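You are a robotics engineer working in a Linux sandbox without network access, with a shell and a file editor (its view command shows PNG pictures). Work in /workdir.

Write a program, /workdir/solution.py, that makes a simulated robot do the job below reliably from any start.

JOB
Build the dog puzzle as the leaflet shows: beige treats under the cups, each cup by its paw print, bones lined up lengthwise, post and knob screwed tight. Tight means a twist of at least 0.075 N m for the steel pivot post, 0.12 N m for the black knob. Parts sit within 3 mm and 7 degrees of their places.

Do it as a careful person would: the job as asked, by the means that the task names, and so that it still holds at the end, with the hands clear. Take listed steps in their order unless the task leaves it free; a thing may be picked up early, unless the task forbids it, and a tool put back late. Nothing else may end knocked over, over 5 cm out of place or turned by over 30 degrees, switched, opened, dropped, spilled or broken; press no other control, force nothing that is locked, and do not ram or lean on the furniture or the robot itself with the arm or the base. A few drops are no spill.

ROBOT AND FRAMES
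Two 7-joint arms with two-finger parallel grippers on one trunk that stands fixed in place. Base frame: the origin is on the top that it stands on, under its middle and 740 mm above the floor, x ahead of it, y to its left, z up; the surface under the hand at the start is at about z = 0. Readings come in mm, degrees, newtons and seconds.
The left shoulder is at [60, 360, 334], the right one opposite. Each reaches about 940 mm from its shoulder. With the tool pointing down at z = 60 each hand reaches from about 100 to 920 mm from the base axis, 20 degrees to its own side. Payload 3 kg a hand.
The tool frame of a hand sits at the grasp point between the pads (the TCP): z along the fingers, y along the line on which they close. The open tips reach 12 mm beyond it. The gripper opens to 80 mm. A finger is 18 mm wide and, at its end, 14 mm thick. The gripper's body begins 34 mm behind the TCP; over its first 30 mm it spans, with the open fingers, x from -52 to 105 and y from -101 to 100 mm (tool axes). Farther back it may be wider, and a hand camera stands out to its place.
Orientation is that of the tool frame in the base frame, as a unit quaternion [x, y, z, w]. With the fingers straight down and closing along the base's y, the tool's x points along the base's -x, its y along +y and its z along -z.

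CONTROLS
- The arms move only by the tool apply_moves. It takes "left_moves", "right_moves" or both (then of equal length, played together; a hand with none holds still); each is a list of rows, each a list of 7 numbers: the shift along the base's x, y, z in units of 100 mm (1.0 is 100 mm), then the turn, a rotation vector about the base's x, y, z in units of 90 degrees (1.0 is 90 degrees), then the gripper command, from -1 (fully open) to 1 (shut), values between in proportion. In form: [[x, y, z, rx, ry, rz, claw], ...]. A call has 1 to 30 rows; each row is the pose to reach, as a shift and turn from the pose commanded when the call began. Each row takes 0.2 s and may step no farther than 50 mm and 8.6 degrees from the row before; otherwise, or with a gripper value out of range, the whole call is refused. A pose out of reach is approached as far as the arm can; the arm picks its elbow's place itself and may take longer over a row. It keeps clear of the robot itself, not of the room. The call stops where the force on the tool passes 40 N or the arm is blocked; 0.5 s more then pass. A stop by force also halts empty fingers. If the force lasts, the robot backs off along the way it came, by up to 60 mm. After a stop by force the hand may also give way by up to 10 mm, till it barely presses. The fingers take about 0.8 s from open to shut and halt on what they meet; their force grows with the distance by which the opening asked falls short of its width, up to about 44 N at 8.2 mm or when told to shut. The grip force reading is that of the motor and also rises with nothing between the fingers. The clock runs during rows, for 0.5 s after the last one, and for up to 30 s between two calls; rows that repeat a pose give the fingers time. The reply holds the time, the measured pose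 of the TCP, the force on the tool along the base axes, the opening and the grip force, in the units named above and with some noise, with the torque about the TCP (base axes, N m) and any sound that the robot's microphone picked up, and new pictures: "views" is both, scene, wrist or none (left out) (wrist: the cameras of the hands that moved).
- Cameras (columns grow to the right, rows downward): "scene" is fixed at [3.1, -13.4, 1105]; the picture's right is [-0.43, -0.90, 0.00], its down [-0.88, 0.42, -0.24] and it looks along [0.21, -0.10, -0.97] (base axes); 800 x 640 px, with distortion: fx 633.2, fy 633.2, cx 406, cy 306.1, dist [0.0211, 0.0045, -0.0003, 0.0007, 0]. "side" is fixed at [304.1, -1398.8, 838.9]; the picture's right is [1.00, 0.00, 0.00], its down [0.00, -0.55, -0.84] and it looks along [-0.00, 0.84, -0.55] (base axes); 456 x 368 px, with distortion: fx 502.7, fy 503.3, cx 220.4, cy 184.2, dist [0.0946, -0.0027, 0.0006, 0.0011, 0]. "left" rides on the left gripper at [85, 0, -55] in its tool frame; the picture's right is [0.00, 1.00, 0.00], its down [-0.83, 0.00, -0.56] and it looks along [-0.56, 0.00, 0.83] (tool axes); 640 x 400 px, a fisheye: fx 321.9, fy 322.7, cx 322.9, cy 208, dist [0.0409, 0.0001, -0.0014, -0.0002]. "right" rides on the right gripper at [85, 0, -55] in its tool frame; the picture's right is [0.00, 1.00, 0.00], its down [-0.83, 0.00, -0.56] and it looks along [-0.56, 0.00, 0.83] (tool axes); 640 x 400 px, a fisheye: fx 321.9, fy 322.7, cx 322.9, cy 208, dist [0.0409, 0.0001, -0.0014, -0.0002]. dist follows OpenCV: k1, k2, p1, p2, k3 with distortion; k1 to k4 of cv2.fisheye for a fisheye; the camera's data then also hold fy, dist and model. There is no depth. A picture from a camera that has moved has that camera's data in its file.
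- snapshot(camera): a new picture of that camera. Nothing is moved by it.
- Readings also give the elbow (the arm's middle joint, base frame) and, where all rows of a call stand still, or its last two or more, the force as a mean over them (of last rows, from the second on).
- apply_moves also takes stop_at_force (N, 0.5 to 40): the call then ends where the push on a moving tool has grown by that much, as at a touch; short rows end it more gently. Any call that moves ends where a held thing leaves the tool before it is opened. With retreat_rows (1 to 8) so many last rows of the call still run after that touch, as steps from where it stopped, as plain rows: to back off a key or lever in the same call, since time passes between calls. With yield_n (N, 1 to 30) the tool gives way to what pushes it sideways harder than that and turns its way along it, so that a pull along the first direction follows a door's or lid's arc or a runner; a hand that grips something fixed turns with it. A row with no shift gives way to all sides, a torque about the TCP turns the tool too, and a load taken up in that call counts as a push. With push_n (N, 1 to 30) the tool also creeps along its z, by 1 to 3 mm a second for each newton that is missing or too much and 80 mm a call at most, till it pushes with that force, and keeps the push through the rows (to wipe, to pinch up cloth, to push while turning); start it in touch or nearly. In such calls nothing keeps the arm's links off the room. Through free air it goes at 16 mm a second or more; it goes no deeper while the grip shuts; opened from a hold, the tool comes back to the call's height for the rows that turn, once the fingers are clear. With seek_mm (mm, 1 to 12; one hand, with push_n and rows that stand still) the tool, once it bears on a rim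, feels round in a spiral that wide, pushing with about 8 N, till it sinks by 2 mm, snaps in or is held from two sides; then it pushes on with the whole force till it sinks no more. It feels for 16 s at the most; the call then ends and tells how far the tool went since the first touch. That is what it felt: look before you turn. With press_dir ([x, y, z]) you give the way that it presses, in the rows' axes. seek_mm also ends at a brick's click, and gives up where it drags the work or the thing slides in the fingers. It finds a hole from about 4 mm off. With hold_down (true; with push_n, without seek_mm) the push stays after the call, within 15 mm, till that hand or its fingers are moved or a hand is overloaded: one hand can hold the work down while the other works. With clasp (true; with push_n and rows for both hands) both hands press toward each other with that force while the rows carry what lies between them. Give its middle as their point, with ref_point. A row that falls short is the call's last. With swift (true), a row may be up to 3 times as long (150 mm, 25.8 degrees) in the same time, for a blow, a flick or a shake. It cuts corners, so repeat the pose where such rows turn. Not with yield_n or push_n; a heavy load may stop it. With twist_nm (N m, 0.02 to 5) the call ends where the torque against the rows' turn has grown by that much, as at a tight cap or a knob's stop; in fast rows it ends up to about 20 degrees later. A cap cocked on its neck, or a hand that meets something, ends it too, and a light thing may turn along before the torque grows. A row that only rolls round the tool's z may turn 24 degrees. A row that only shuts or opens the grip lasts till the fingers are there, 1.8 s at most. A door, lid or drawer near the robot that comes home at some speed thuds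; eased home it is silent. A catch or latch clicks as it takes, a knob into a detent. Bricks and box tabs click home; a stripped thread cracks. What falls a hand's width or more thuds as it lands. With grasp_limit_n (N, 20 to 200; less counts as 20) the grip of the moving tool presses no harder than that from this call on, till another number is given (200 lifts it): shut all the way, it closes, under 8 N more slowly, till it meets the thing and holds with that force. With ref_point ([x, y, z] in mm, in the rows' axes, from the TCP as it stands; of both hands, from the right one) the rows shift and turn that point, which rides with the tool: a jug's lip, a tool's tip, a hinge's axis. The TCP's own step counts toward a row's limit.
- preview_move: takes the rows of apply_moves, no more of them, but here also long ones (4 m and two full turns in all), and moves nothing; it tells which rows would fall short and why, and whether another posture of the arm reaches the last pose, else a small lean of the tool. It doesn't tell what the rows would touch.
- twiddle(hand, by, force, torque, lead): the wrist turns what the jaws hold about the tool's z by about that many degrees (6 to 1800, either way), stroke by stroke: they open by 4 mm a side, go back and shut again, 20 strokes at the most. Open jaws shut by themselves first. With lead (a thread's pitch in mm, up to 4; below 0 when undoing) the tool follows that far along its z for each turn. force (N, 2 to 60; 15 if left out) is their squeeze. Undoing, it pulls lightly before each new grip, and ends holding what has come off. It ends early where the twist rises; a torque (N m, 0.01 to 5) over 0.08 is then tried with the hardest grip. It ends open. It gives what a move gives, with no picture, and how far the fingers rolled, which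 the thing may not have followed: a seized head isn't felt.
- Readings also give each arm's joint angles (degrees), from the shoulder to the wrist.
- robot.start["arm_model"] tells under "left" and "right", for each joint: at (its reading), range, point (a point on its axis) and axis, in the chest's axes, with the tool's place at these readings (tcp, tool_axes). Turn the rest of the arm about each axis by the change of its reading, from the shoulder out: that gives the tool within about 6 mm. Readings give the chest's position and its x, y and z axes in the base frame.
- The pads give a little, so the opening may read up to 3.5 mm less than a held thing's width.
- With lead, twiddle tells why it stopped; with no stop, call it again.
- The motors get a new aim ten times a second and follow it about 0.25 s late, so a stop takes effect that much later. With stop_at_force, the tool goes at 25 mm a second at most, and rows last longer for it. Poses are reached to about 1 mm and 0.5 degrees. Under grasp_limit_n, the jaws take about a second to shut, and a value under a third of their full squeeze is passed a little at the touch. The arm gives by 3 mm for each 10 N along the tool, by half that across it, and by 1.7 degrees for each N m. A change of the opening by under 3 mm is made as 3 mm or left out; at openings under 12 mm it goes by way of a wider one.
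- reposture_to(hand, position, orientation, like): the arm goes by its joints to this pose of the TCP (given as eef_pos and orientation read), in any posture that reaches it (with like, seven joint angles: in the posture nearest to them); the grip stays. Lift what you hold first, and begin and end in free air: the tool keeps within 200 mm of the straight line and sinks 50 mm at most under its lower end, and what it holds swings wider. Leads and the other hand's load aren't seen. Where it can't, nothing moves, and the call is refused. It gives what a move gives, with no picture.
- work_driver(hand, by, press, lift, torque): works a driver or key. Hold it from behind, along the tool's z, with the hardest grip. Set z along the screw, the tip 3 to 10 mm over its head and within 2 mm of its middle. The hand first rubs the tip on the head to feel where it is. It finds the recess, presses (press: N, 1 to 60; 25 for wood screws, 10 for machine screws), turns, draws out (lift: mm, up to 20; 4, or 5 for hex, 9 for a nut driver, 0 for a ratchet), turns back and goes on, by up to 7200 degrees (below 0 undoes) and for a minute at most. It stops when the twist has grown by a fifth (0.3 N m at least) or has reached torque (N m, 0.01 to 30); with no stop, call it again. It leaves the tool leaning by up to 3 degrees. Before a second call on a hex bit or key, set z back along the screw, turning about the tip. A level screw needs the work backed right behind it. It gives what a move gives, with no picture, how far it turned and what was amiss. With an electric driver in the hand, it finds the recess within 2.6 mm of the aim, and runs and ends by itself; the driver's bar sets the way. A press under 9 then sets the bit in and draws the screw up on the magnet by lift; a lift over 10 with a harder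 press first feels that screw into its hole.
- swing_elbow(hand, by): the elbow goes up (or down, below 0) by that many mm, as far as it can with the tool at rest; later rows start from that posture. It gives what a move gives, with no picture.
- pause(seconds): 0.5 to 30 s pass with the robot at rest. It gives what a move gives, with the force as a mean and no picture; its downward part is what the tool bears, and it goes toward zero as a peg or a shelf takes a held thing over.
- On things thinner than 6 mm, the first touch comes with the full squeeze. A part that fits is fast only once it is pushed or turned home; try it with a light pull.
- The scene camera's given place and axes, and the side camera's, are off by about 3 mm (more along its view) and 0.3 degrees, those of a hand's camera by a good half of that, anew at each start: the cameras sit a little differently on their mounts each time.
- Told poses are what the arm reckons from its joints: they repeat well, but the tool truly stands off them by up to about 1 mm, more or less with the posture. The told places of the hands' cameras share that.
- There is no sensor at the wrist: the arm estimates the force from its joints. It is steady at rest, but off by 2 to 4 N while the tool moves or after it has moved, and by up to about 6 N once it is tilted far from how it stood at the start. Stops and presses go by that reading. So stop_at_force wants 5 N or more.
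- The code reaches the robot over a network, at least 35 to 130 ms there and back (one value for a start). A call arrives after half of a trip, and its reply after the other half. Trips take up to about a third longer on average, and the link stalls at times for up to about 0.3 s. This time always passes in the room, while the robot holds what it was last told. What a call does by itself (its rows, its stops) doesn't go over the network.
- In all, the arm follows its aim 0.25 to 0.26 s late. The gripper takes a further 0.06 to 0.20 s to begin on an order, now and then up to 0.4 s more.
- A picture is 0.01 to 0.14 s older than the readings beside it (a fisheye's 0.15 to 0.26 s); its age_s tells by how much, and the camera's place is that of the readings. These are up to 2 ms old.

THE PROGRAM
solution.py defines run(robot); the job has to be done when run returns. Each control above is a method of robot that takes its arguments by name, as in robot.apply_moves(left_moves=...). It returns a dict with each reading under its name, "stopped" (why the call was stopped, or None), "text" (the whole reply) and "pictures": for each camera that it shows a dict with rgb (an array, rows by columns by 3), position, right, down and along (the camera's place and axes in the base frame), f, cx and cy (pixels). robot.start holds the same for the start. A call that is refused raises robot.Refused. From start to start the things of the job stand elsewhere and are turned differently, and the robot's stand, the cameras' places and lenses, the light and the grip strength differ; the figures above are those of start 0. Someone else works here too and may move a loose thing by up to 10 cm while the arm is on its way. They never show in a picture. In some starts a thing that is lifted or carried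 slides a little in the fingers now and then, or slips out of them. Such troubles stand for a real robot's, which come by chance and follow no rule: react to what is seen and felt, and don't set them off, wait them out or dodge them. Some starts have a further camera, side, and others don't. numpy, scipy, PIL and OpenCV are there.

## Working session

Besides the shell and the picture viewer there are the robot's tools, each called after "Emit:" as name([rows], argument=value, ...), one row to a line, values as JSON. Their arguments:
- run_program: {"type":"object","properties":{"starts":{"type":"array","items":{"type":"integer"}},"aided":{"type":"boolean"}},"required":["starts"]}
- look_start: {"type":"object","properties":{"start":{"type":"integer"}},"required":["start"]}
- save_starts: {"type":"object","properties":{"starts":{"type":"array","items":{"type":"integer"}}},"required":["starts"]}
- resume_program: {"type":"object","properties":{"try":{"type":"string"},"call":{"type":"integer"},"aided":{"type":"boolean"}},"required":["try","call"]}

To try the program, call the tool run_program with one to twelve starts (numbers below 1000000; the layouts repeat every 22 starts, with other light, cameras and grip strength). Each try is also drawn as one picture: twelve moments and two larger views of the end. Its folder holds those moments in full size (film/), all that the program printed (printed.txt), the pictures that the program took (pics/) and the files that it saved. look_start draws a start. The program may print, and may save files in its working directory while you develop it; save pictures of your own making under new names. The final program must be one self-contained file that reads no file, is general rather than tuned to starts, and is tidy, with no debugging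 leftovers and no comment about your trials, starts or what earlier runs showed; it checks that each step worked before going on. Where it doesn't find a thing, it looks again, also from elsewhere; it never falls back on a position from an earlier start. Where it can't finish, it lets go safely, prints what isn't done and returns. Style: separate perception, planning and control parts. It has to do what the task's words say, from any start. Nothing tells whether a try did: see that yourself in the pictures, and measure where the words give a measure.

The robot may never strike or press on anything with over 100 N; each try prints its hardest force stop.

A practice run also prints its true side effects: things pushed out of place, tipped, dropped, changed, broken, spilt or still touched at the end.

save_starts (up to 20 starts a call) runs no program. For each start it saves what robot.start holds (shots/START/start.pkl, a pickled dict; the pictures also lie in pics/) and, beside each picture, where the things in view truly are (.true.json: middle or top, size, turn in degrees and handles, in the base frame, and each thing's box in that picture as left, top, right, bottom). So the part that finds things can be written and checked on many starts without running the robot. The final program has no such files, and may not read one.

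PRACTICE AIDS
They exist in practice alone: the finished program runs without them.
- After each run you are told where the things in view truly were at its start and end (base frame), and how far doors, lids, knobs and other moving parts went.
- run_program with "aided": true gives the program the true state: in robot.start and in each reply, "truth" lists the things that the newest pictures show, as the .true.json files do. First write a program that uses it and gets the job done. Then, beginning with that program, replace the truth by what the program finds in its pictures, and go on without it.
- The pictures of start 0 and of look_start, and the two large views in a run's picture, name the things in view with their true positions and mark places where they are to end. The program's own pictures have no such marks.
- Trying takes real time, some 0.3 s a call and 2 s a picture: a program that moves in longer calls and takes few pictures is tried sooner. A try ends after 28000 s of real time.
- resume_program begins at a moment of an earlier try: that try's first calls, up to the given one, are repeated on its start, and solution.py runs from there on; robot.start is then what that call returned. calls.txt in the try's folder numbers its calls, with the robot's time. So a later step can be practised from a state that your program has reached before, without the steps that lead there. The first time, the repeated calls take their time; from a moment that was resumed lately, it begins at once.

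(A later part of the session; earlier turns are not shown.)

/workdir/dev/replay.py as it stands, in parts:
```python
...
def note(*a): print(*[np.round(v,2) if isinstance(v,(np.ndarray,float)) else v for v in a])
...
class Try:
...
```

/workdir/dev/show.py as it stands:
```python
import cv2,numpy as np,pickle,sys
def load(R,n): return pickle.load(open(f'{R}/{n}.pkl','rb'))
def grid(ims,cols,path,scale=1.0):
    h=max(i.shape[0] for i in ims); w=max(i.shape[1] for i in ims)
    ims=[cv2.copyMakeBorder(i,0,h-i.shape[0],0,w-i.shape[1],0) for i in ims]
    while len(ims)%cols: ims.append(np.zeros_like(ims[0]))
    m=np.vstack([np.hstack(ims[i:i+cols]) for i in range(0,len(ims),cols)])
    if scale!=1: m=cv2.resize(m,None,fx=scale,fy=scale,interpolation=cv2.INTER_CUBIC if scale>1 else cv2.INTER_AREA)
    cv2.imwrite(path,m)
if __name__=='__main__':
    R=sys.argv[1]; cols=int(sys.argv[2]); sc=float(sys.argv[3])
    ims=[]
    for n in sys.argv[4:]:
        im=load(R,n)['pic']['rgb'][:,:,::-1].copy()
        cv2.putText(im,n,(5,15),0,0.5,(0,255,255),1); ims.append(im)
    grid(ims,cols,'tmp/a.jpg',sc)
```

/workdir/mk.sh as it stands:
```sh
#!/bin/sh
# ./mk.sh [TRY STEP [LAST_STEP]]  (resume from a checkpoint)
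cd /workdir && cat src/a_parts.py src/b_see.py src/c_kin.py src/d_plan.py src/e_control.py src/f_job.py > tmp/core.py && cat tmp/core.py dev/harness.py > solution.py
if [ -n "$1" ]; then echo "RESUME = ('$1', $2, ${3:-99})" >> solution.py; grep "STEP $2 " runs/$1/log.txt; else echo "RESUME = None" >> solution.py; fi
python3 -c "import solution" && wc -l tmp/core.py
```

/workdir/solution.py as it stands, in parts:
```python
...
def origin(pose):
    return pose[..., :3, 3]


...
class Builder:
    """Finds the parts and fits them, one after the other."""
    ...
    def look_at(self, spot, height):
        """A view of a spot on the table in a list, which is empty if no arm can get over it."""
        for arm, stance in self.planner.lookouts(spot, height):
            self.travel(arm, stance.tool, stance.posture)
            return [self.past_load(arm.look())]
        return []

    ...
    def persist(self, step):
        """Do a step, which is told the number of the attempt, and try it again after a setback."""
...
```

View /workdir/tmp/a.png

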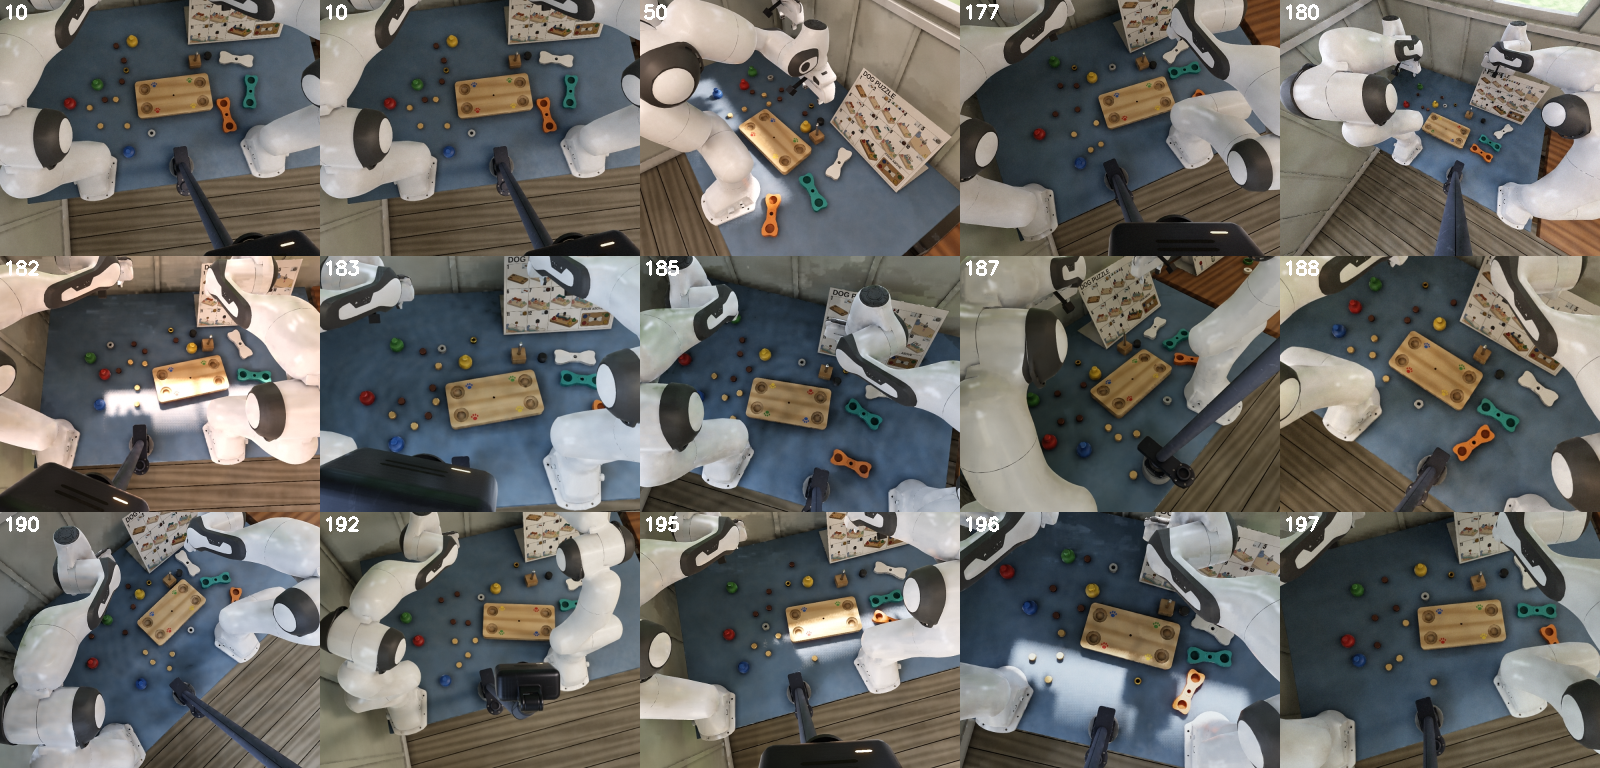

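Emit:
save_starts(starts=[200,201,202,203,204,205,206,207,208,209,210,211,212,213,214,215,216,217,218,219])

```text
shots/200: start.pkl, pics/000_scene.true.json, pics/000_right.true.json, pics/000_left.true.json, pics/000_side.true.json
shots/201: start.pkl, pics/000_scene.true.json, pics/000_right.true.json, pics/000_left.true.json, pics/000_side.true.json
shots/202: start.pkl, pics/000_scene.true.json, pics/000_right.true.json, pics/000_left.true.json, pics/000_side.true.json
shots/203: start.pkl, pics/000_scene.true.json, pics/000_right.true.json, pics/000_left.true.json, pics/000_side.true.json
shots/204: start.pkl, pics/000_scene.true.json, pics/000_right.true.json, pics/000_left.true.json, pics/000_side.true.json
shots/205: start.pkl, pics/000_scene.true.json, pics/000_right.true.json, pics/000_left.true.json, pics/000_side.true.json
shots/206: start.pkl, pics/000_scene.true.json, pics/000_right.true.json, pics/000_left.true.json, pics/000_side.true.json
shots/207: start.pkl, pics/000_scene.true.json, pics/000_right.true.json, pics/000_left.true.json, pics/000_side.true.json
shots/208: start.pkl, pics/000_scene.true.json, pics/000_right.true.json, pics/000_left.true.json, pics/000_side.true.json
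shots/209: start.pkl, pics/000_scene.true.json, pics/000_right.true.json, pics/000_left.true.json, pics/000_side.true.json
shots/210: start.pkl, pics/000_scene.true.json, pics/000_right.true.json, pics/000_left.true.json, pics/000_side.true.json
shots/211: start.pkl, pics/000_scene.true.json, pics/000_right.true.json, pics/000_left.true.json, pics/000_side.true.json
shots/212: start.pkl, pics/000_scene.true.json, pics/000_right.true.json, pics/000_left.true.json, pics/000_side.true.json
shots/213: start.pkl, pics/000_scene.true.json, pics/000_right.true.json, pics/000_left.true.json, pics/000_side.true.json
shots/214: start.pkl, pics/000_scene.true.json, pics/000_right.true.json, pics/000_left.true.json, pics/000_side.true.json
shots/215: start.pkl, pics/000_scene.true.json, pics/000_right.true.json, pics/000_left.true.json, pics/000_side.true.json
shots/216: start.pkl, pics/000_scene.true.json, pics/000_right.true.json, pics/000_left.true.json, pics/000_side.true.json
shots/217: start.pkl, pics/000_scene.true.json, pics/000_right.true.json, pics/000_left.true.json, pics/000_side.true.json
shots/218: start.pkl, pics/000_scene.true.json, pics/000_right.true.json, pics/000_left.true.json, pics/000_side.true.json
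shots/219: start.pkl, pics/000_scene.true.json, pics/000_right.true.json, pics/000_left.true.json, pics/000_side.true.json
```

Emit:
save_starts(starts=[220,221,222,223,224,225,226,227,228,229,230,231,232,233,234,235,236,237,238,239])

```text
shots/220: start.pkl, pics/000_scene.true.json, pics/000_right.true.json, pics/000_left.true.json, pics/000_side.true.json
shots/221: start.pkl, pics/000_scene.true.json, pics/000_right.true.json, pics/000_left.true.json, pics/000_side.true.json
shots/222: start.pkl, pics/000_scene.true.json, pics/000_right.true.json, pics/000_left.true.json, pics/000_side.true.json
shots/223: start.pkl, pics/000_scene.true.json, pics/000_right.true.json, pics/000_left.true.json, pics/000_side.true.json
shots/224: start.pkl, pics/000_scene.true.json, pics/000_right.true.json, pics/000_left.true.json, pics/000_side.true.json
shots/225: start.pkl, pics/000_scene.true.json, pics/000_right.true.json, pics/000_left.true.json, pics/000_side.true.json
shots/226: start.pkl, pics/000_scene.true.json, pics/000_right.true.json, pics/000_left.true.json, pics/000_side.true.json
shots/227: start.pkl, pics/000_scene.true.json, pics/000_right.true.json, pics/000_left.true.json, pics/000_side.true.json
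shots/228: start.pkl, pics/000_scene.true.json, pics/000_right.true.json, pics/000_left.true.json, pics/000_side.true.json
shots/229: start.pkl, pics/000_scene.true.json, pics/000_right.true.json, pics/000_left.true.json, pics/000_side.true.json
shots/230: start.pkl, pics/000_scene.true.json, pics/000_right.true.json, pics/000_left.true.json, pics/000_side.true.json
shots/231: start.pkl, pics/000_scene.true.json, pics/000_right.true.json, pics/000_left.true.json, pics/000_side.true.json
shots/232: start.pkl, pics/000_scene.true.json, pics/000_right.true.json, pics/000_left.true.json, pics/000_side.true.json
shots/233: start.pkl, pics/000_scene.true.json, pics/000_right.true.json, pics/000_left.true.json, pics/000_side.true.json
shots/234: start.pkl, pics/000_scene.true.json, pics/000_right.true.json, pics/000_left.true.json, pics/000_side.true.json
shots/235: start.pkl, pics/000_scene.true.json, pics/000_right.true.json, pics/000_left.true.json, pics/000_side.true.json
shots/236: start.pkl, pics/000_scene.true.json, pics/000_right.true.json, pics/000_left.true.json, pics/000_side.true.json
shots/237: start.pkl, pics/000_scene.true.json, pics/000_right.true.json, pics/000_left.true.json, pics/000_side.true.json
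shots/238: start.pkl, pics/000_scene.true.json, pics/000_right.true.json, pics/000_left.true.json, pics/000_side.true.json
shots/239: start.pkl, pics/000_scene.true.json, pics/000_right.true.json, pics/000_left.true.json, pics/000_side.true.json
```

Emit:
save_starts(starts=[240,241,242,243,244,245,246,247,248,249,250,251,252,253,254,255,256,257,258,259])

```text
shots/240: start.pkl, pics/000_scene.true.json, pics/000_right.true.json, pics/000_left.true.json, pics/000_side.true.json
shots/241: start.pkl, pics/000_scene.true.json, pics/000_right.true.json, pics/000_left.true.json, pics/000_side.true.json
shots/242: start.pkl, pics/000_scene.true.json, pics/000_right.true.json, pics/000_left.true.json, pics/000_side.true.json
shots/243: start.pkl, pics/000_scene.true.json, pics/000_right.true.json, pics/000_left.true.json, pics/000_side.true.json
shots/244: start.pkl, pics/000_scene.true.json, pics/000_right.true.json, pics/000_left.true.json, pics/000_side.true.json
shots/245: start.pkl, pics/000_scene.true.json, pics/000_right.true.json, pics/000_left.true.json, pics/000_side.true.json
shots/246: start.pkl, pics/000_scene.true.json, pics/000_right.true.json, pics/000_left.true.json, pics/000_side.true.json
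shots/247: start.pkl, pics/000_scene.true.json, pics/000_right.true.json, pics/000_left.true.json, pics/000_side.true.json
shots/248: start.pkl, pics/000_scene.true.json, pics/000_right.true.json, pics/000_left.true.json, pics/000_side.true.json
shots/249: start.pkl, pics/000_scene.true.json, pics/000_right.true.json, pics/000_left.true.json, pics/000_side.true.json
shots/250: start.pkl, pics/000_scene.true.json, pics/000_right.true.json, pics/000_left.true.json, pics/000_side.true.json
shots/251: start.pkl, pics/000_scene.true.json, pics/000_right.true.json, pics/000_left.true.json, pics/000_side.true.json
shots/252: start.pkl, pics/000_scene.true.json, pics/000_right.true.json, pics/000_left.true.json, pics/000_side.true.json
shots/253: start.pkl, pics/000_scene.true.json, pics/000_right.true.json, pics/000_left.true.json, pics/000_side.true.json
shots/254: start.pkl, pics/000_scene.true.json, pics/000_right.true.json, pics/000_left.true.json, pics/000_side.true.json
shots/255: start.pkl, pics/000_scene.true.json, pics/000_right.true.json, pics/000_left.true.json, pics/000_side.true.json
shots/256: start.pkl, pics/000_scene.true.json, pics/000_right.true.json, pics/000_left.true.json, pics/000_side.true.json
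shots/257: start.pkl, pics/000_scene.true.json, pics/000_right.true.json, pics/000_left.true.json, pics/000_side.true.json
shots/258: start.pkl, pics/000_scene.true.json, pics/000_right.true.json, pics/000_left.true.json, pics/000_side.true.json
shots/259: start.pkl, pics/000_scene.true.json, pics/000_right.true.json, pics/000_left.true.json, pics/000_side.true.json
```

```bash
cd /workdir && cat > dev/sheet.py <<'E'
import cv2,glob,numpy as np,sys
ims=[]
for s in range(int(sys.argv[1]),int(sys.argv[2])):
    f=glob.glob(f'shots/{s}/pics/*_scene.png')
    if not f: continue
    im=cv2.resize(cv2.imread(sorted(f)[0]),(200,160),interpolation=cv2.INTER_AREA); cv2.putText(im,str(s),(3,14),0,.5,(0,255,255),2); ims.append(im)
ims+=[ims[0]*0]*(-len(ims)%9)
cv2.imwrite('tmp/a.png',np.vstack([np.hstack(ims[k:k+9]) for k in range(0,len(ims),9)]))
E
python3 dev/sheet.py 0 260
```

```text
(no output)
```

View /workdir/tmp/a.png

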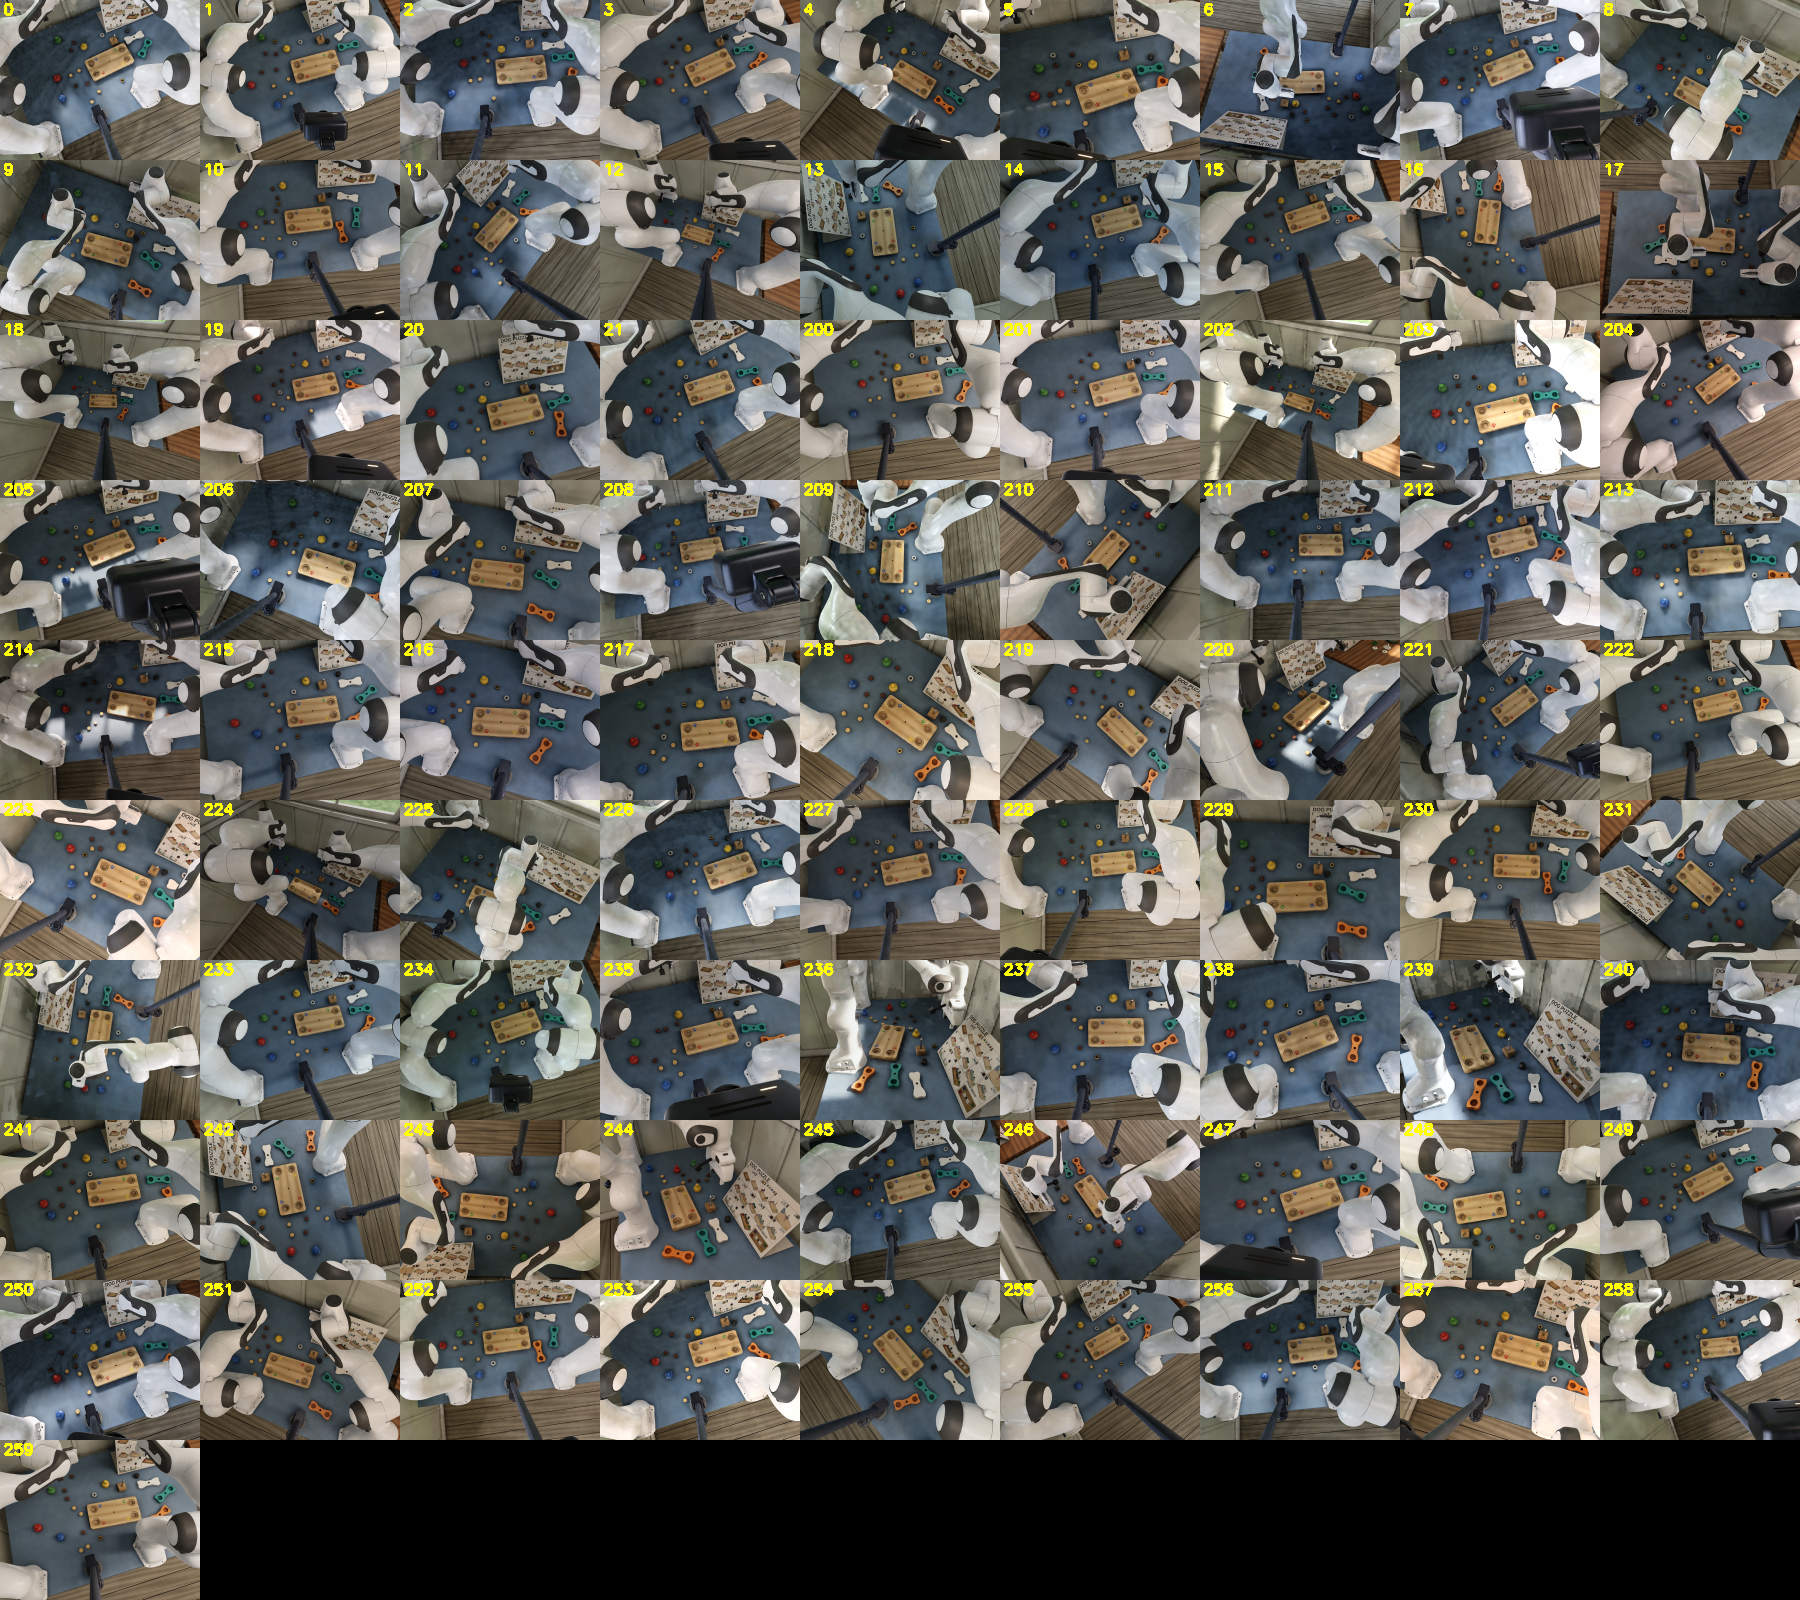

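```bash
cd /workdir && cat > dev/scen_look.py <<'E'

# survey only, then looks over the parts near the robot
def _build(self):
    self.persist(self.survey)
    note('CUPS', [c.name for c in self.cups])
    for p in self.world.loose: note('loose', p.kind.name, origin(p.pose), p.score)
    truth = {}
    for _, _, r in _REC:
        if isinstance(r, dict):
            for t in r.get('truth') or []: truth[t['name'], round(t['centre'][0] / 8), round(t['centre'][1] / 8)] = t
    near = sorted((t for t in truth.values() if t['centre'][0] < 300 and 'board' not in t['name']), key=lambda t: t['centre'][1])
    for t in near[:7]:
        for h in (240, 110):
            with contextlib.suppress(Setback):
                note('look', t['name'], h, len(self.look_at(np.array(t['centre'][:2]), h)))
Builder.build = _build
E
./mk.sh && cat dev/scen_look.py >> solution.py && python3 -c "import solution"; python3 - <<'E'
import sys; sys.path.insert(0,'dev')
from replay import *
T=Try('038_start182'); print(T.truth(91)[:3])
print(sorted({t['name'] for t in T.truth(3)}))
E
```

```text
2073 tmp/core.py
[{'name': 'puzzle board', 'centre': [285.0, -228.0, 15.0], 'size': [324.0, 164.0, 30.0], 'yaw': -80.0, 'tilt': 0, 'foot_top_z': [0.0, 30.0]}, {'name': 'beige dog treat', 'centre': [180.0, 17.0, 8.0], 'size': [25.0, 25.0, 15.0], 'yaw': -89.0, 'tilt': 0, 'foot_top_z': [0.0, 15.0]}, {'name': 'red hiding cup', 'centre': [328.0, 164.0, 26.0], 'size': [50.0, 50.0, 51.0], 'yaw': -161.0, 'tilt': 0, 'foot_top_z': [0.0, 51.0]}]
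['beige dog treat', 'blue hiding cup', 'brown dog treat', 'green hiding cup', 'orange treat bone', 'puzzle board', 'red hiding cup', 'teal treat bone', 'white cover bone', 'yellow hiding cup']
```

Emit:
run_program(starts=[202,203,205,206,213,214,220,236,239,250], aided=true)

```text
start 202: the program ran to its end; ended at 108 s after 47 calls; force stops 0; side effects: none; picture: runs/042_start202/film.png
truly, at the start (base frame, mm): puzzle board middle [257.0, 181.0, 15.0], turned 89.0 degrees; beige dog treat middle [188.0, 377.0, 8.0], turned 138.0 degrees; red hiding cup middle [318.0, 570.0, 26.0], turned -77.0 degrees; beige dog treat middle [149.0, 477.0, 8.0], turned -141.0 degrees; blue hiding cup middle [132.0, 587.0, 26.0], turned 16.0 degrees; beige dog treat middle [241.0, 419.0, 8.0], turned -47.0 degrees; yellow hiding cup middle [425.0, 359.0, 26.0], turned -111.0 degrees; beige dog treat middle [283.0, 480.0, 8.0], turned -108.0 degrees; green hiding cup middle [532.0, 568.0, 26.0], turned 165.0 degrees; orange treat bone middle [210.0, -105.0, 11.0], turned 80.0 degrees; brown dog treat middle [357.0, 391.0, 8.0], turned -80.0 degrees; brown dog treat middle [356.0, 439.0, 8.0], turned 144.0 degrees; teal treat bone middle [304.0, -137.0, 11.0], turned -98.0 degrees; brown dog treat middle [516.0, 343.0, 8.0], turned 75.0 degrees; brown dog treat middle [452.0, 542.0, 8.0], turned -93.0 degrees; white cover bone middle [434.0, -200.0, 8.0], turned -31.0 degrees
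truly, at the end (base frame, mm): puzzle board middle [257.0, 181.0, 15.0], turned 89.0 degrees; beige dog treat middle [188.0, 377.0, 8.0], turned 138.0 degrees; red hiding cup middle [318.0, 570.0, 26.0], turned -77.0 degrees; beige dog treat middle [149.0, 477.0, 8.0], turned -141.0 degrees; blue hiding cup middle [132.0, 587.0, 26.0], turned 16.0 degrees; beige dog treat middle [241.0, 419.0, 8.0], turned -47.0 degrees; yellow hiding cup middle [425.0, 359.0, 26.0], turned -111.0 degrees; beige dog treat middle [283.0, 480.0, 8.0], turned -108.0 degrees; green hiding cup middle [532.0, 568.0, 26.0], turned 165.0 degrees; orange treat bone middle [210.0, -105.0, 11.0], turned 80.0 degrees; brown dog treat middle [357.0, 391.0, 8.0], turned -80.0 degrees; brown dog treat middle [356.0, 439.0, 8.0], turned 144.0 degrees; teal treat bone middle [304.0, -137.0, 11.0], turned -98.0 degrees; brown dog treat middle [516.0, 343.0, 8.0], turned 75.0 degrees; brown dog treat middle [452.0, 542.0, 8.0], turned -93.0 degrees; white cover bone middle [434.0, -200.0, 8.0], turned -31.0 degrees

start 203: the program ran to its end; ended at 100 s after 44 calls; force stops 0; side effects: none; picture: runs/042_start203/film.png
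truly, at the start (base frame, mm): puzzle board middle [260.0, -185.0, 15.0], turned -84.0 degrees; beige dog treat middle [117.0, -33.0, 8.0], turned -7.0 degrees; red hiding cup middle [320.0, 203.0, 26.0], turned -80.0 degrees; beige dog treat middle [256.0, 107.0, 8.0], turned -122.0 degrees; blue hiding cup middle [124.0, 177.0, 26.0], turned -170.0 degrees; beige dog treat middle [247.0, 36.0, 8.0], turned -60.0 degrees; yellow hiding cup middle [436.0, -138.0, 26.0], turned 71.0 degrees; beige dog treat middle [320.0, 67.0, 8.0], turned -111.0 degrees; green hiding cup middle [478.0, 161.0, 26.0], turned -162.0 degrees; orange treat bone middle [207.0, -457.0, 11.0], turned -39.0 degrees; brown dog treat middle [355.0, 15.0, 8.0], turned -90.0 degrees; brown dog treat middle [310.0, 122.0, 8.0], turned -110.0 degrees; teal treat bone middle [334.0, -447.0, 11.0], turned -95.0 degrees; brown dog treat middle [527.0, -35.0, 8.0], turned 14.0 degrees; brown dog treat middle [481.0, 68.0, 8.0], turned -64.0 degrees; white cover bone middle [405.0, -633.0, 8.0], turned -33.0 degrees
truly, at the end (base frame, mm): puzzle board middle [260.0, -185.0, 15.0], turned -84.0 degrees; beige dog treat middle [117.0, -33.0, 8.0], turned -7.0 degrees; red hiding cup middle [320.0, 203.0, 26.0], turned -80.0 degrees; beige dog treat middle [256.0, 107.0, 8.0], turned -122.0 degrees; blue hiding cup middle [124.0, 177.0, 26.0], turned -170.0 degrees; beige dog treat middle [247.0, 36.0, 8.0], turned -60.0 degrees; yellow hiding cup middle [436.0, -138.0, 26.0], turned 71.0 degrees; beige dog treat middle [320.0, 67.0, 8.0], turned -111.0 degrees; green hiding cup middle [478.0, 161.0, 26.0], turned -162.0 degrees; orange treat bone middle [207.0, -457.0, 11.0], turned -39.0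 degrees; brown dog treat middle [355.0, 15.0, 8.0], turned -90.0 degrees; brown dog treat middle [310.0, 122.0, 8.0], turned -110.0 degrees; teal treat bone middle [334.0, -447.0, 11.0], turned -95.0 degrees; brown dog treat middle [527.0, -35.0, 8.0], turned 14.0 degrees; brown dog treat middle [481.0, 68.0, 8.0], turned -64.0 degrees; white cover bone middle [405.0, -633.0, 8.0], turned -33.0 degrees

start 205: the program ran to its end; ended at 91 s after 40 calls; force stops 0; side effects: none; picture: runs/042_start205/film.png
truly, at the start (base frame, mm): puzzle board middle [286.0, -121.0, 15.0], turned -83.0 degrees; beige dog treat middle [206.0, 158.0, 8.0], turned 178.0 degrees; red hiding cup middle [319.0, 326.0, 26.0], turned -21.0 degrees; beige dog treat middle [250.0, 235.0, 8.0], turned -174.0 degrees; blue hiding cup middle [148.0, 216.0, 26.0], turned 173.0 degrees; beige dog treat middle [291.0, 84.0, 8.0], turned -115.0 degrees; yellow hiding cup middle [440.0, -27.0, 26.0], turned -77.0 degrees; beige dog treat middle [431.0, 74.0, 8.0], turned -73.0 degrees; green hiding cup middle [528.0, 230.0, 26.0], turned -138.0 degrees; orange treat bone middle [181.0, -475.0, 11.0], turned 162.0 degrees; brown dog treat middle [241.0, 111.0, 8.0], turned -89.0 degrees; brown dog treat middle [344.0, 96.0, 8.0], turned -101.0 degrees; teal treat bone middle [340.0, -443.0, 11.0], turned -100.0 degrees; brown dog treat middle [496.0, 132.0, 8.0], turned 174.0 degrees; brown dog treat middle [300.0, 205.0, 8.0], turned -55.0 degrees; white cover bone middle [435.0, -436.0, 8.0], turned 85.0 degrees
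truly, at the end (base frame, mm): puzzle board middle [286.0, -121.0, 15.0], turned -83.0 degrees; beige dog treat middle [206.0, 158.0, 8.0], turned 178.0 degrees; red hiding cup middle [319.0, 326.0, 26.0], turned -21.0 degrees; beige dog treat middle [250.0, 235.0, 8.0], turned -174.0 degrees; blue hiding cup middle [148.0, 216.0, 26.0], turned 173.0 degrees; beige dog treat middle [291.0, 84.0, 8.0], turned -115.0 degrees; yellow hiding cup middle [440.0, -27.0, 26.0], turned -77.0 degrees; beige dog treat middle [431.0, 74.0, 8.0], turned -73.0 degrees; green hiding cup middle [528.0, 230.0, 26.0], turned -138.0 degrees; orange treat bone middle [181.0, -475.0, 11.0], turned 162.0 degrees; brown dog treat middle [241.0, 111.0, 8.0], turned -89.0 degrees; brown dog treat middle [344.0, 96.0, 8.0], turned -101.0 degrees; teal treat bone middle [340.0, -443.0, 11.0], turned -100.0 degrees; brown dog treat middle [496.0, 132.0, 8.0], turned 174.0 degrees; brown dog treat middle [300.0, 205.0, 8.0], turned -55.0 degrees; white cover bone middle [435.0, -436.0, 8.0], turned 85.0 degrees

start 206: the program ran to its end; ended at 83 s after 40 calls; force stops 0; side effects: none; picture: runs/042_start206/film.png
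truly, at the start (base frame, mm): puzzle board middle [261.0, -222.0, 15.0], turned -87.0 degrees; beige dog treat middle [155.0, -20.0, 8.0], turned -15.0 degrees; red hiding cup middle [296.0, 145.0, 26.0], turned -104.0 degrees; beige dog treat middle [69.0, 73.0, 8.0], turned 148.0 degrees; blue hiding cup middle [81.0, 172.0, 26.0], turned -95.0 degrees; beige dog treat middle [283.0, 5.0, 8.0], turned 163.0 degrees; yellow hiding cup middle [427.0, -130.0, 26.0], turned 96.0 degrees; beige dog treat middle [322.0, 75.0, 8.0], turned -73.0 degrees; green hiding cup middle [603.0, 137.0, 26.0], turned -62.0 degrees; orange treat bone middle [191.0, -523.0, 11.0], turned -68.0 degrees; brown dog treat middle [338.0, 13.0, 8.0], turned -105.0 degrees; brown dog treat middle [361.0, 169.0, 8.0], turned 0.0 degrees; teal treat bone middle [315.0, -519.0, 11.0], turned -101.0 degrees; brown dog treat middle [584.0, -35.0, 8.0], turned 115.0 degrees; brown dog treat middle [458.0, 82.0, 8.0], turned -113.0 degrees; white cover bone middle [473.0, -504.0, 8.0], turned -67.0 degrees
truly, at the end (base frame, mm): puzzle board middle [261.0, -222.0, 15.0], turned -87.0 degrees; beige dog treat middle [155.0, -20.0, 8.0], turned -15.0 degrees; red hiding cup middle [296.0, 145.0, 26.0], turned -104.0 degrees; beige dog treat middle [69.0, 73.0, 8.0], turned 148.0 degrees; blue hiding cup middle [81.0, 172.0, 26.0], turned -95.0 degrees; beige dog treat middle [283.0, 5.0, 8.0], turned 163.0 degrees; yellow hiding cup middle [427.0, -130.0, 26.0], turned 96.0 degrees; beige dog treat middle [322.0, 75.0, 8.0], turned -73.0 degrees; green hiding cup middle [603.0, 137.0, 26.0], turned -62.0 degrees; orange treat bone middle [191.0, -523.0, 11.0], turned -68.0 degrees; brown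 dog treat middle [338.0, 13.0, 8.0], turned -105.0 degrees; brown dog treat middle [361.0, 169.0, 8.0], turned 0.0 degrees; teal treat bone middle [315.0, -519.0, 11.0], turned -101.0 degrees; brown dog treat middle [584.0, -35.0, 8.0], turned 115.0 degrees; brown dog treat middle [458.0, 82.0, 8.0], turned -113.0 degrees; white cover bone middle [473.0, -504.0, 8.0], turned -67.0 degrees

start 213: the program ran to its end; ended at 92 s after 44 calls; force stops 0; side effects: none; picture: runs/042_start213/film.png
truly, at the start (base frame, mm): puzzle board middle [324.0, -133.0, 15.0], turned -88.0 degrees; beige dog treat middle [215.0, 103.0, 8.0], turned -142.0 degrees; red hiding cup middle [287.0, 329.0, 26.0], turned -4.0 degrees; beige dog treat middle [141.0, 82.0, 8.0], turned 154.0 degrees; blue hiding cup middle [99.0, 170.0, 26.0], turned -82.0 degrees; beige dog treat middle [283.0, 93.0, 8.0], turned -12.0 degrees; yellow hiding cup middle [516.0, 22.0, 26.0], turned 86.0 degrees; beige dog treat middle [201.0, 185.0, 8.0], turned -96.0 degrees; green hiding cup middle [392.0, 311.0, 26.0], turned -26.0 degrees; orange treat bone middle [207.0, -499.0, 11.0], turned -97.0 degrees; brown dog treat middle [458.0, 43.0, 8.0], turned 157.0 degrees; brown dog treat middle [253.0, 213.0, 8.0], turned -84.0 degrees; teal treat bone middle [311.0, -410.0, 11.0], turned -100.0 degrees; brown dog treat middle [435.0, 119.0, 8.0], turned -92.0 degrees; brown dog treat middle [437.0, 166.0, 8.0], turned -123.0 degrees; white cover bone middle [433.0, -399.0, 8.0], turned -80.0 degrees
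truly, at the end (base frame, mm): puzzle board middle [324.0, -133.0, 15.0], turned -88.0 degrees; beige dog treat middle [215.0, 103.0, 8.0], turned -142.0 degrees; red hiding cup middle [287.0, 329.0, 26.0], turned -4.0 degrees; beige dog treat middle [141.0, 82.0, 8.0], turned 154.0 degrees; blue hiding cup middle [99.0, 170.0, 26.0], turned -82.0 degrees; beige dog treat middle [283.0, 93.0, 8.0], turned -12.0 degrees; yellow hiding cup middle [516.0, 22.0, 26.0], turned 86.0 degrees; beige dog treat middle [201.0, 185.0, 8.0], turned -96.0 degrees; green hiding cup middle [392.0, 311.0, 26.0], turned -26.0 degrees; orange treat bone middle [207.0, -499.0, 11.0], turned -97.0 degrees; brown dog treat middle [458.0, 43.0, 8.0], turned 157.0 degrees; brown dog treat middle [253.0, 213.0, 8.0], turned -84.0 degrees; teal treat bone middle [311.0, -410.0, 11.0], turned -100.0 degrees; brown dog treat middle [435.0, 119.0, 8.0], turned -92.0 degrees; brown dog treat middle [437.0, 166.0, 8.0], turned -123.0 degrees; white cover bone middle [433.0, -399.0, 8.0], turned -80.0 degrees

start 214: the program ran to its end; ended at 92 s after 46 calls; force stops 0; side effects: none; picture: runs/042_start214/film.png
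truly, at the start (base frame, mm): puzzle board middle [264.0, -210.0, 15.0], turned 73.0 degrees; beige dog treat middle [173.0, 53.0, 8.0], turned 105.0 degrees; red hiding cup middle [294.0, 252.0, 26.0], turned 28.0 degrees; beige dog treat middle [140.0, 101.0, 8.0], turned 69.0 degrees; blue hiding cup middle [87.0, 175.0, 26.0], turned 76.0 degrees; beige dog treat middle [231.0, 4.0, 8.0], turned 82.0 degrees; yellow hiding cup middle [454.0, -152.0, 26.0], turned 105.0 degrees; beige dog treat middle [250.0, 94.0, 8.0], turned -45.0 degrees; green hiding cup middle [416.0, 285.0, 26.0], turned 81.0 degrees; orange treat bone middle [122.0, -500.0, 11.0], turned -118.0 degrees; brown dog treat middle [321.0, 15.0, 8.0], turned -96.0 degrees; brown dog treat middle [344.0, 81.0, 8.0], turned -111.0 degrees; teal treat bone middle [281.0, -491.0, 11.0], turned -100.0 degrees; brown dog treat middle [473.0, 30.0, 8.0], turned -113.0 degrees; brown dog treat middle [462.0, 110.0, 8.0], turned 137.0 degrees; white cover bone middle [386.0, -560.0, 8.0], turned -88.0 degrees
truly, at the end (base frame, mm): puzzle board middle [264.0, -210.0, 15.0], turned 73.0 degrees; beige dog treat middle [173.0, 53.0, 8.0], turned 105.0 degrees; red hiding cup middle [294.0, 252.0, 26.0], turned 28.0 degrees; beige dog treat middle [140.0, 101.0, 8.0], turned 69.0 degrees; blue hiding cup middle [87.0, 175.0, 26.0], turned 76.0 degrees; beige dog treat middle [231.0, 4.0, 8.0], turned 82.0 degrees; yellow hiding cup middle [454.0, -152.0, 26.0], turned 105.0 degrees; beige dog treat middle [250.0, 94.0, 8.0], turned -45.0 degrees; green hiding cup middle [416.0, 285.0, 26.0], turned 81.0 degrees; orange treat bone middle [122.0, -500.0, 11.0], turned -118.0 degrees; brown dog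 treat middle [321.0, 15.0, 8.0], turned -96.0 degrees; brown dog treat middle [344.0, 81.0, 8.0], turned -111.0 degrees; teal treat bone middle [281.0, -491.0, 11.0], turned -100.0 degrees; brown dog treat middle [473.0, 30.0, 8.0], turned -113.0 degrees; brown dog treat middle [462.0, 110.0, 8.0], turned 137.0 degrees; white cover bone middle [386.0, -560.0, 8.0], turned -88.0 degrees

start 220: the program ran to its end; ended at 98 s after 45 calls; force stops 0; side effects: none; picture: runs/042_start220/film.png
truly, at the start (base frame, mm): puzzle board middle [318.0, -225.0, 15.0], turned -89.0 degrees; beige dog treat middle [156.0, -66.0, 8.0], turned 114.0 degrees; red hiding cup middle [368.0, 162.0, 26.0], turned 21.0 degrees; beige dog treat middle [112.0, 7.0, 8.0], turned -60.0 degrees; blue hiding cup middle [220.0, 182.0, 26.0], turned -44.0 degrees; beige dog treat middle [353.0, -1.0, 8.0], turned -104.0 degrees; yellow hiding cup middle [507.0, -106.0, 26.0], turned 54.0 degrees; beige dog treat middle [346.0, 66.0, 8.0], turned -170.0 degrees; green hiding cup middle [637.0, 49.0, 26.0], turned -67.0 degrees; orange treat bone middle [112.0, -528.0, 11.0], turned 80.0 degrees; brown dog treat middle [240.0, -15.0, 8.0], turned 23.0 degrees; brown dog treat middle [261.0, 65.0, 8.0], turned -113.0 degrees; teal treat bone middle [301.0, -509.0, 11.0], turned -54.0 degrees; brown dog treat middle [522.0, -11.0, 8.0], turned -147.0 degrees; brown dog treat middle [572.0, -52.0, 8.0], turned -173.0 degrees; white cover bone middle [414.0, -480.0, 8.0], turned -90.0 degrees
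truly, at the end (base frame, mm): puzzle board middle [318.0, -225.0, 15.0], turned -89.0 degrees; beige dog treat middle [156.0, -66.0, 8.0], turned 114.0 degrees; red hiding cup middle [368.0, 162.0, 26.0], turned 21.0 degrees; beige dog treat middle [112.0, 7.0, 8.0], turned -60.0 degrees; blue hiding cup middle [220.0, 182.0, 26.0], turned -44.0 degrees; beige dog treat middle [353.0, -1.0, 8.0], turned -104.0 degrees; yellow hiding cup middle [507.0, -106.0, 26.0], turned 54.0 degrees; beige dog treat middle [346.0, 66.0, 8.0], turned -170.0 degrees; green hiding cup middle [637.0, 49.0, 26.0], turned -67.0 degrees; orange treat bone middle [112.0, -528.0, 11.0], turned 80.0 degrees; brown dog treat middle [240.0, -15.0, 8.0], turned 23.0 degrees; brown dog treat middle [261.0, 65.0, 8.0], turned -113.0 degrees; teal treat bone middle [301.0, -509.0, 11.0], turned -54.0 degrees; brown dog treat middle [522.0, -11.0, 8.0], turned -147.0 degrees; brown dog treat middle [572.0, -52.0, 8.0], turned -173.0 degrees; white cover bone middle [414.0, -480.0, 8.0], turned -90.0 degrees

start 236: the program ran to its end; ended at 92 s after 46 calls; force stops 0; side effects: none; picture: runs/042_start236/film.png
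truly, at the start (base frame, mm): puzzle board middle [264.0, -210.0, 15.0], turned 73.0 degrees; beige dog treat middle [173.0, 53.0, 8.0], turned 105.0 degrees; red hiding cup middle [294.0, 252.0, 26.0], turned 28.0 degrees; beige dog treat middle [140.0, 101.0, 8.0], turned 69.0 degrees; blue hiding cup middle [87.0, 175.0, 26.0], turned 76.0 degrees; beige dog treat middle [231.0, 4.0, 8.0], turned 82.0 degrees; yellow hiding cup middle [454.0, -152.0, 26.0], turned 105.0 degrees; beige dog treat middle [250.0, 94.0, 8.0], turned -45.0 degrees; green hiding cup middle [416.0, 285.0, 26.0], turned 81.0 degrees; orange treat bone middle [122.0, -500.0, 11.0], turned -118.0 degrees; brown dog treat middle [321.0, 15.0, 8.0], turned -96.0 degrees; brown dog treat middle [344.0, 81.0, 8.0], turned -111.0 degrees; teal treat bone middle [281.0, -491.0, 11.0], turned -100.0 degrees; brown dog treat middle [473.0, 30.0, 8.0], turned -113.0 degrees; brown dog treat middle [462.0, 110.0, 8.0], turned 137.0 degrees; white cover bone middle [386.0, -560.0, 8.0], turned -88.0 degrees
truly, at the end (base frame, mm): puzzle board middle [264.0, -210.0, 15.0], turned 73.0 degrees; beige dog treat middle [173.0, 53.0, 8.0], turned 105.0 degrees; red hiding cup middle [294.0, 252.0, 26.0], turned 28.0 degrees; beige dog treat middle [140.0, 101.0, 8.0], turned 69.0 degrees; blue hiding cup middle [87.0, 175.0, 26.0], turned 76.0 degrees; beige dog treat middle [231.0, 4.0, 8.0], turned 82.0 degrees; yellow hiding cup middle [454.0, -152.0, 26.0], turned 105.0 degrees; beige dog treat middle [250.0, 94.0, 8.0], turned -45.0 degrees; green hiding cup middle [416.0, 285.0, 26.0], turned 81.0 degrees; orange treat bone middle [122.0, -500.0, 11.0], turned -118.0 degrees; brown dog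 treat middle [321.0, 15.0, 8.0], turned -96.0 degrees; brown dog treat middle [344.0, 81.0, 8.0], turned -111.0 degrees; teal treat bone middle [281.0, -491.0, 11.0], turned -100.0 degrees; brown dog treat middle [473.0, 30.0, 8.0], turned -113.0 degrees; brown dog treat middle [462.0, 110.0, 8.0], turned 137.0 degrees; white cover bone middle [386.0, -560.0, 8.0], turned -88.0 degrees

start 239: the program ran to its end; ended at 95 s after 44 calls; force stops 0; side effects: none; picture: runs/042_start239/film.png
truly, at the start (base frame, mm): puzzle board middle [286.0, -190.0, 15.0], turned -95.0 degrees; beige dog treat middle [125.0, -104.0, 8.0], turned -68.0 degrees; red hiding cup middle [330.0, 240.0, 26.0], turned 13.0 degrees; beige dog treat middle [198.0, 89.0, 8.0], turned 87.0 degrees; blue hiding cup middle [168.0, 206.0, 26.0], turned -98.0 degrees; beige dog treat middle [266.0, 26.0, 8.0], turned -100.0 degrees; yellow hiding cup middle [490.0, -173.0, 26.0], turned -154.0 degrees; beige dog treat middle [249.0, 141.0, 8.0], turned 169.0 degrees; green hiding cup middle [555.0, 184.0, 26.0], turned 54.0 degrees; orange treat bone middle [200.0, -478.0, 11.0], turned -129.0 degrees; brown dog treat middle [408.0, 36.0, 8.0], turned -98.0 degrees; brown dog treat middle [395.0, 103.0, 8.0], turned -91.0 degrees; teal treat bone middle [309.0, -500.0, 11.0], turned -91.0 degrees; brown dog treat middle [600.0, -122.0, 8.0], turned -147.0 degrees; brown dog treat middle [490.0, 18.0, 8.0], turned 114.0 degrees; white cover bone middle [444.0, -571.0, 8.0], turned 58.0 degrees
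truly, at the end (base frame, mm): puzzle board middle [286.0, -190.0, 15.0], turned -95.0 degrees; beige dog treat middle [125.0, -104.0, 8.0], turned -68.0 degrees; red hiding cup middle [330.0, 240.0, 26.0], turned 13.0 degrees; beige dog treat middle [198.0, 89.0, 8.0], turned 87.0 degrees; blue hiding cup middle [168.0, 206.0, 26.0], turned -98.0 degrees; beige dog treat middle [266.0, 26.0, 8.0], turned -100.0 degrees; yellow hiding cup middle [490.0, -173.0, 26.0], turned -154.0 degrees; beige dog treat middle [249.0, 141.0, 8.0], turned 169.0 degrees; green hiding cup middle [555.0, 184.0, 26.0], turned 54.0 degrees; orange treat bone middle [200.0, -478.0, 11.0], turned -129.0 degrees; brown dog treat middle [408.0, 36.0, 8.0], turned -98.0 degrees; brown dog treat middle [395.0, 103.0, 8.0], turned -91.0 degrees; teal treat bone middle [309.0, -500.0, 11.0], turned -91.0 degrees; brown dog treat middle [600.0, -122.0, 8.0], turned -147.0 degrees; brown dog treat middle [490.0, 18.0, 8.0], turned 114.0 degrees; white cover bone middle [444.0, -571.0, 8.0], turned 58.0 degrees

start 250: the program ran to its end; ended at 85 s after 40 calls; force stops 0; side effects: none; picture: runs/042_start250/film.png
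truly, at the start (base frame, mm): puzzle board middle [261.0, -222.0, 15.0], turned -87.0 degrees; beige dog treat middle [155.0, -20.0, 8.0], turned -15.0 degrees; red hiding cup middle [296.0, 145.0, 26.0], turned -104.0 degrees; beige dog treat middle [69.0, 73.0, 8.0], turned 148.0 degrees; blue hiding cup middle [81.0, 172.0, 26.0], turned -95.0 degrees; beige dog treat middle [283.0, 5.0, 8.0], turned 163.0 degrees; yellow hiding cup middle [427.0, -130.0, 26.0], turned 96.0 degrees; beige dog treat middle [322.0, 75.0, 8.0], turned -73.0 degrees; green hiding cup middle [603.0, 137.0, 26.0], turned -62.0 degrees; orange treat bone middle [191.0, -523.0, 11.0], turned -68.0 degrees; brown dog treat middle [338.0, 13.0, 8.0], turned -105.0 degrees; brown dog treat middle [361.0, 169.0, 8.0], turned 0.0 degrees; teal treat bone middle [315.0, -519.0, 11.0], turned -101.0 degrees; brown dog treat middle [584.0, -35.0, 8.0], turned 115.0 degrees; brown dog treat middle [458.0, 82.0, 8.0], turned -114.0 degrees; white cover bone middle [473.0, -504.0, 8.0], turned -67.0 degrees
truly, at the end (base frame, mm): puzzle board middle [261.0, -222.0, 15.0], turned -87.0 degrees; beige dog treat middle [155.0, -20.0, 8.0], turned -15.0 degrees; red hiding cup middle [296.0, 145.0, 26.0], turned -104.0 degrees; beige dog treat middle [69.0, 73.0, 8.0], turned 148.0 degrees; blue hiding cup middle [81.0, 172.0, 26.0], turned -95.0 degrees; beige dog treat middle [283.0, 5.0, 8.0], turned 163.0 degrees; yellow hiding cup middle [427.0, -130.0, 26.0], turned 96.0 degrees; beige dog treat middle [322.0, 75.0, 8.0], turned -73.0 degrees; green hiding cup middle [603.0, 137.0, 26.0], turned -62.0 degrees; orange treat bone middle [191.0, -523.0, 11.0], turned -68.0 degrees; brown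 dog treat middle [338.0, 13.0, 8.0], turned -105.0 degrees; brown dog treat middle [361.0, 169.0, 8.0], turned 0.0 degrees; teal treat bone middle [315.0, -519.0, 11.0], turned -101.0 degrees; brown dog treat middle [584.0, -35.0, 8.0], turned 115.0 degrees; brown dog treat middle [458.0, 82.0, 8.0], turned -114.0 degrees; white cover bone middle [473.0, -504.0, 8.0], turned -67.0 degrees
```

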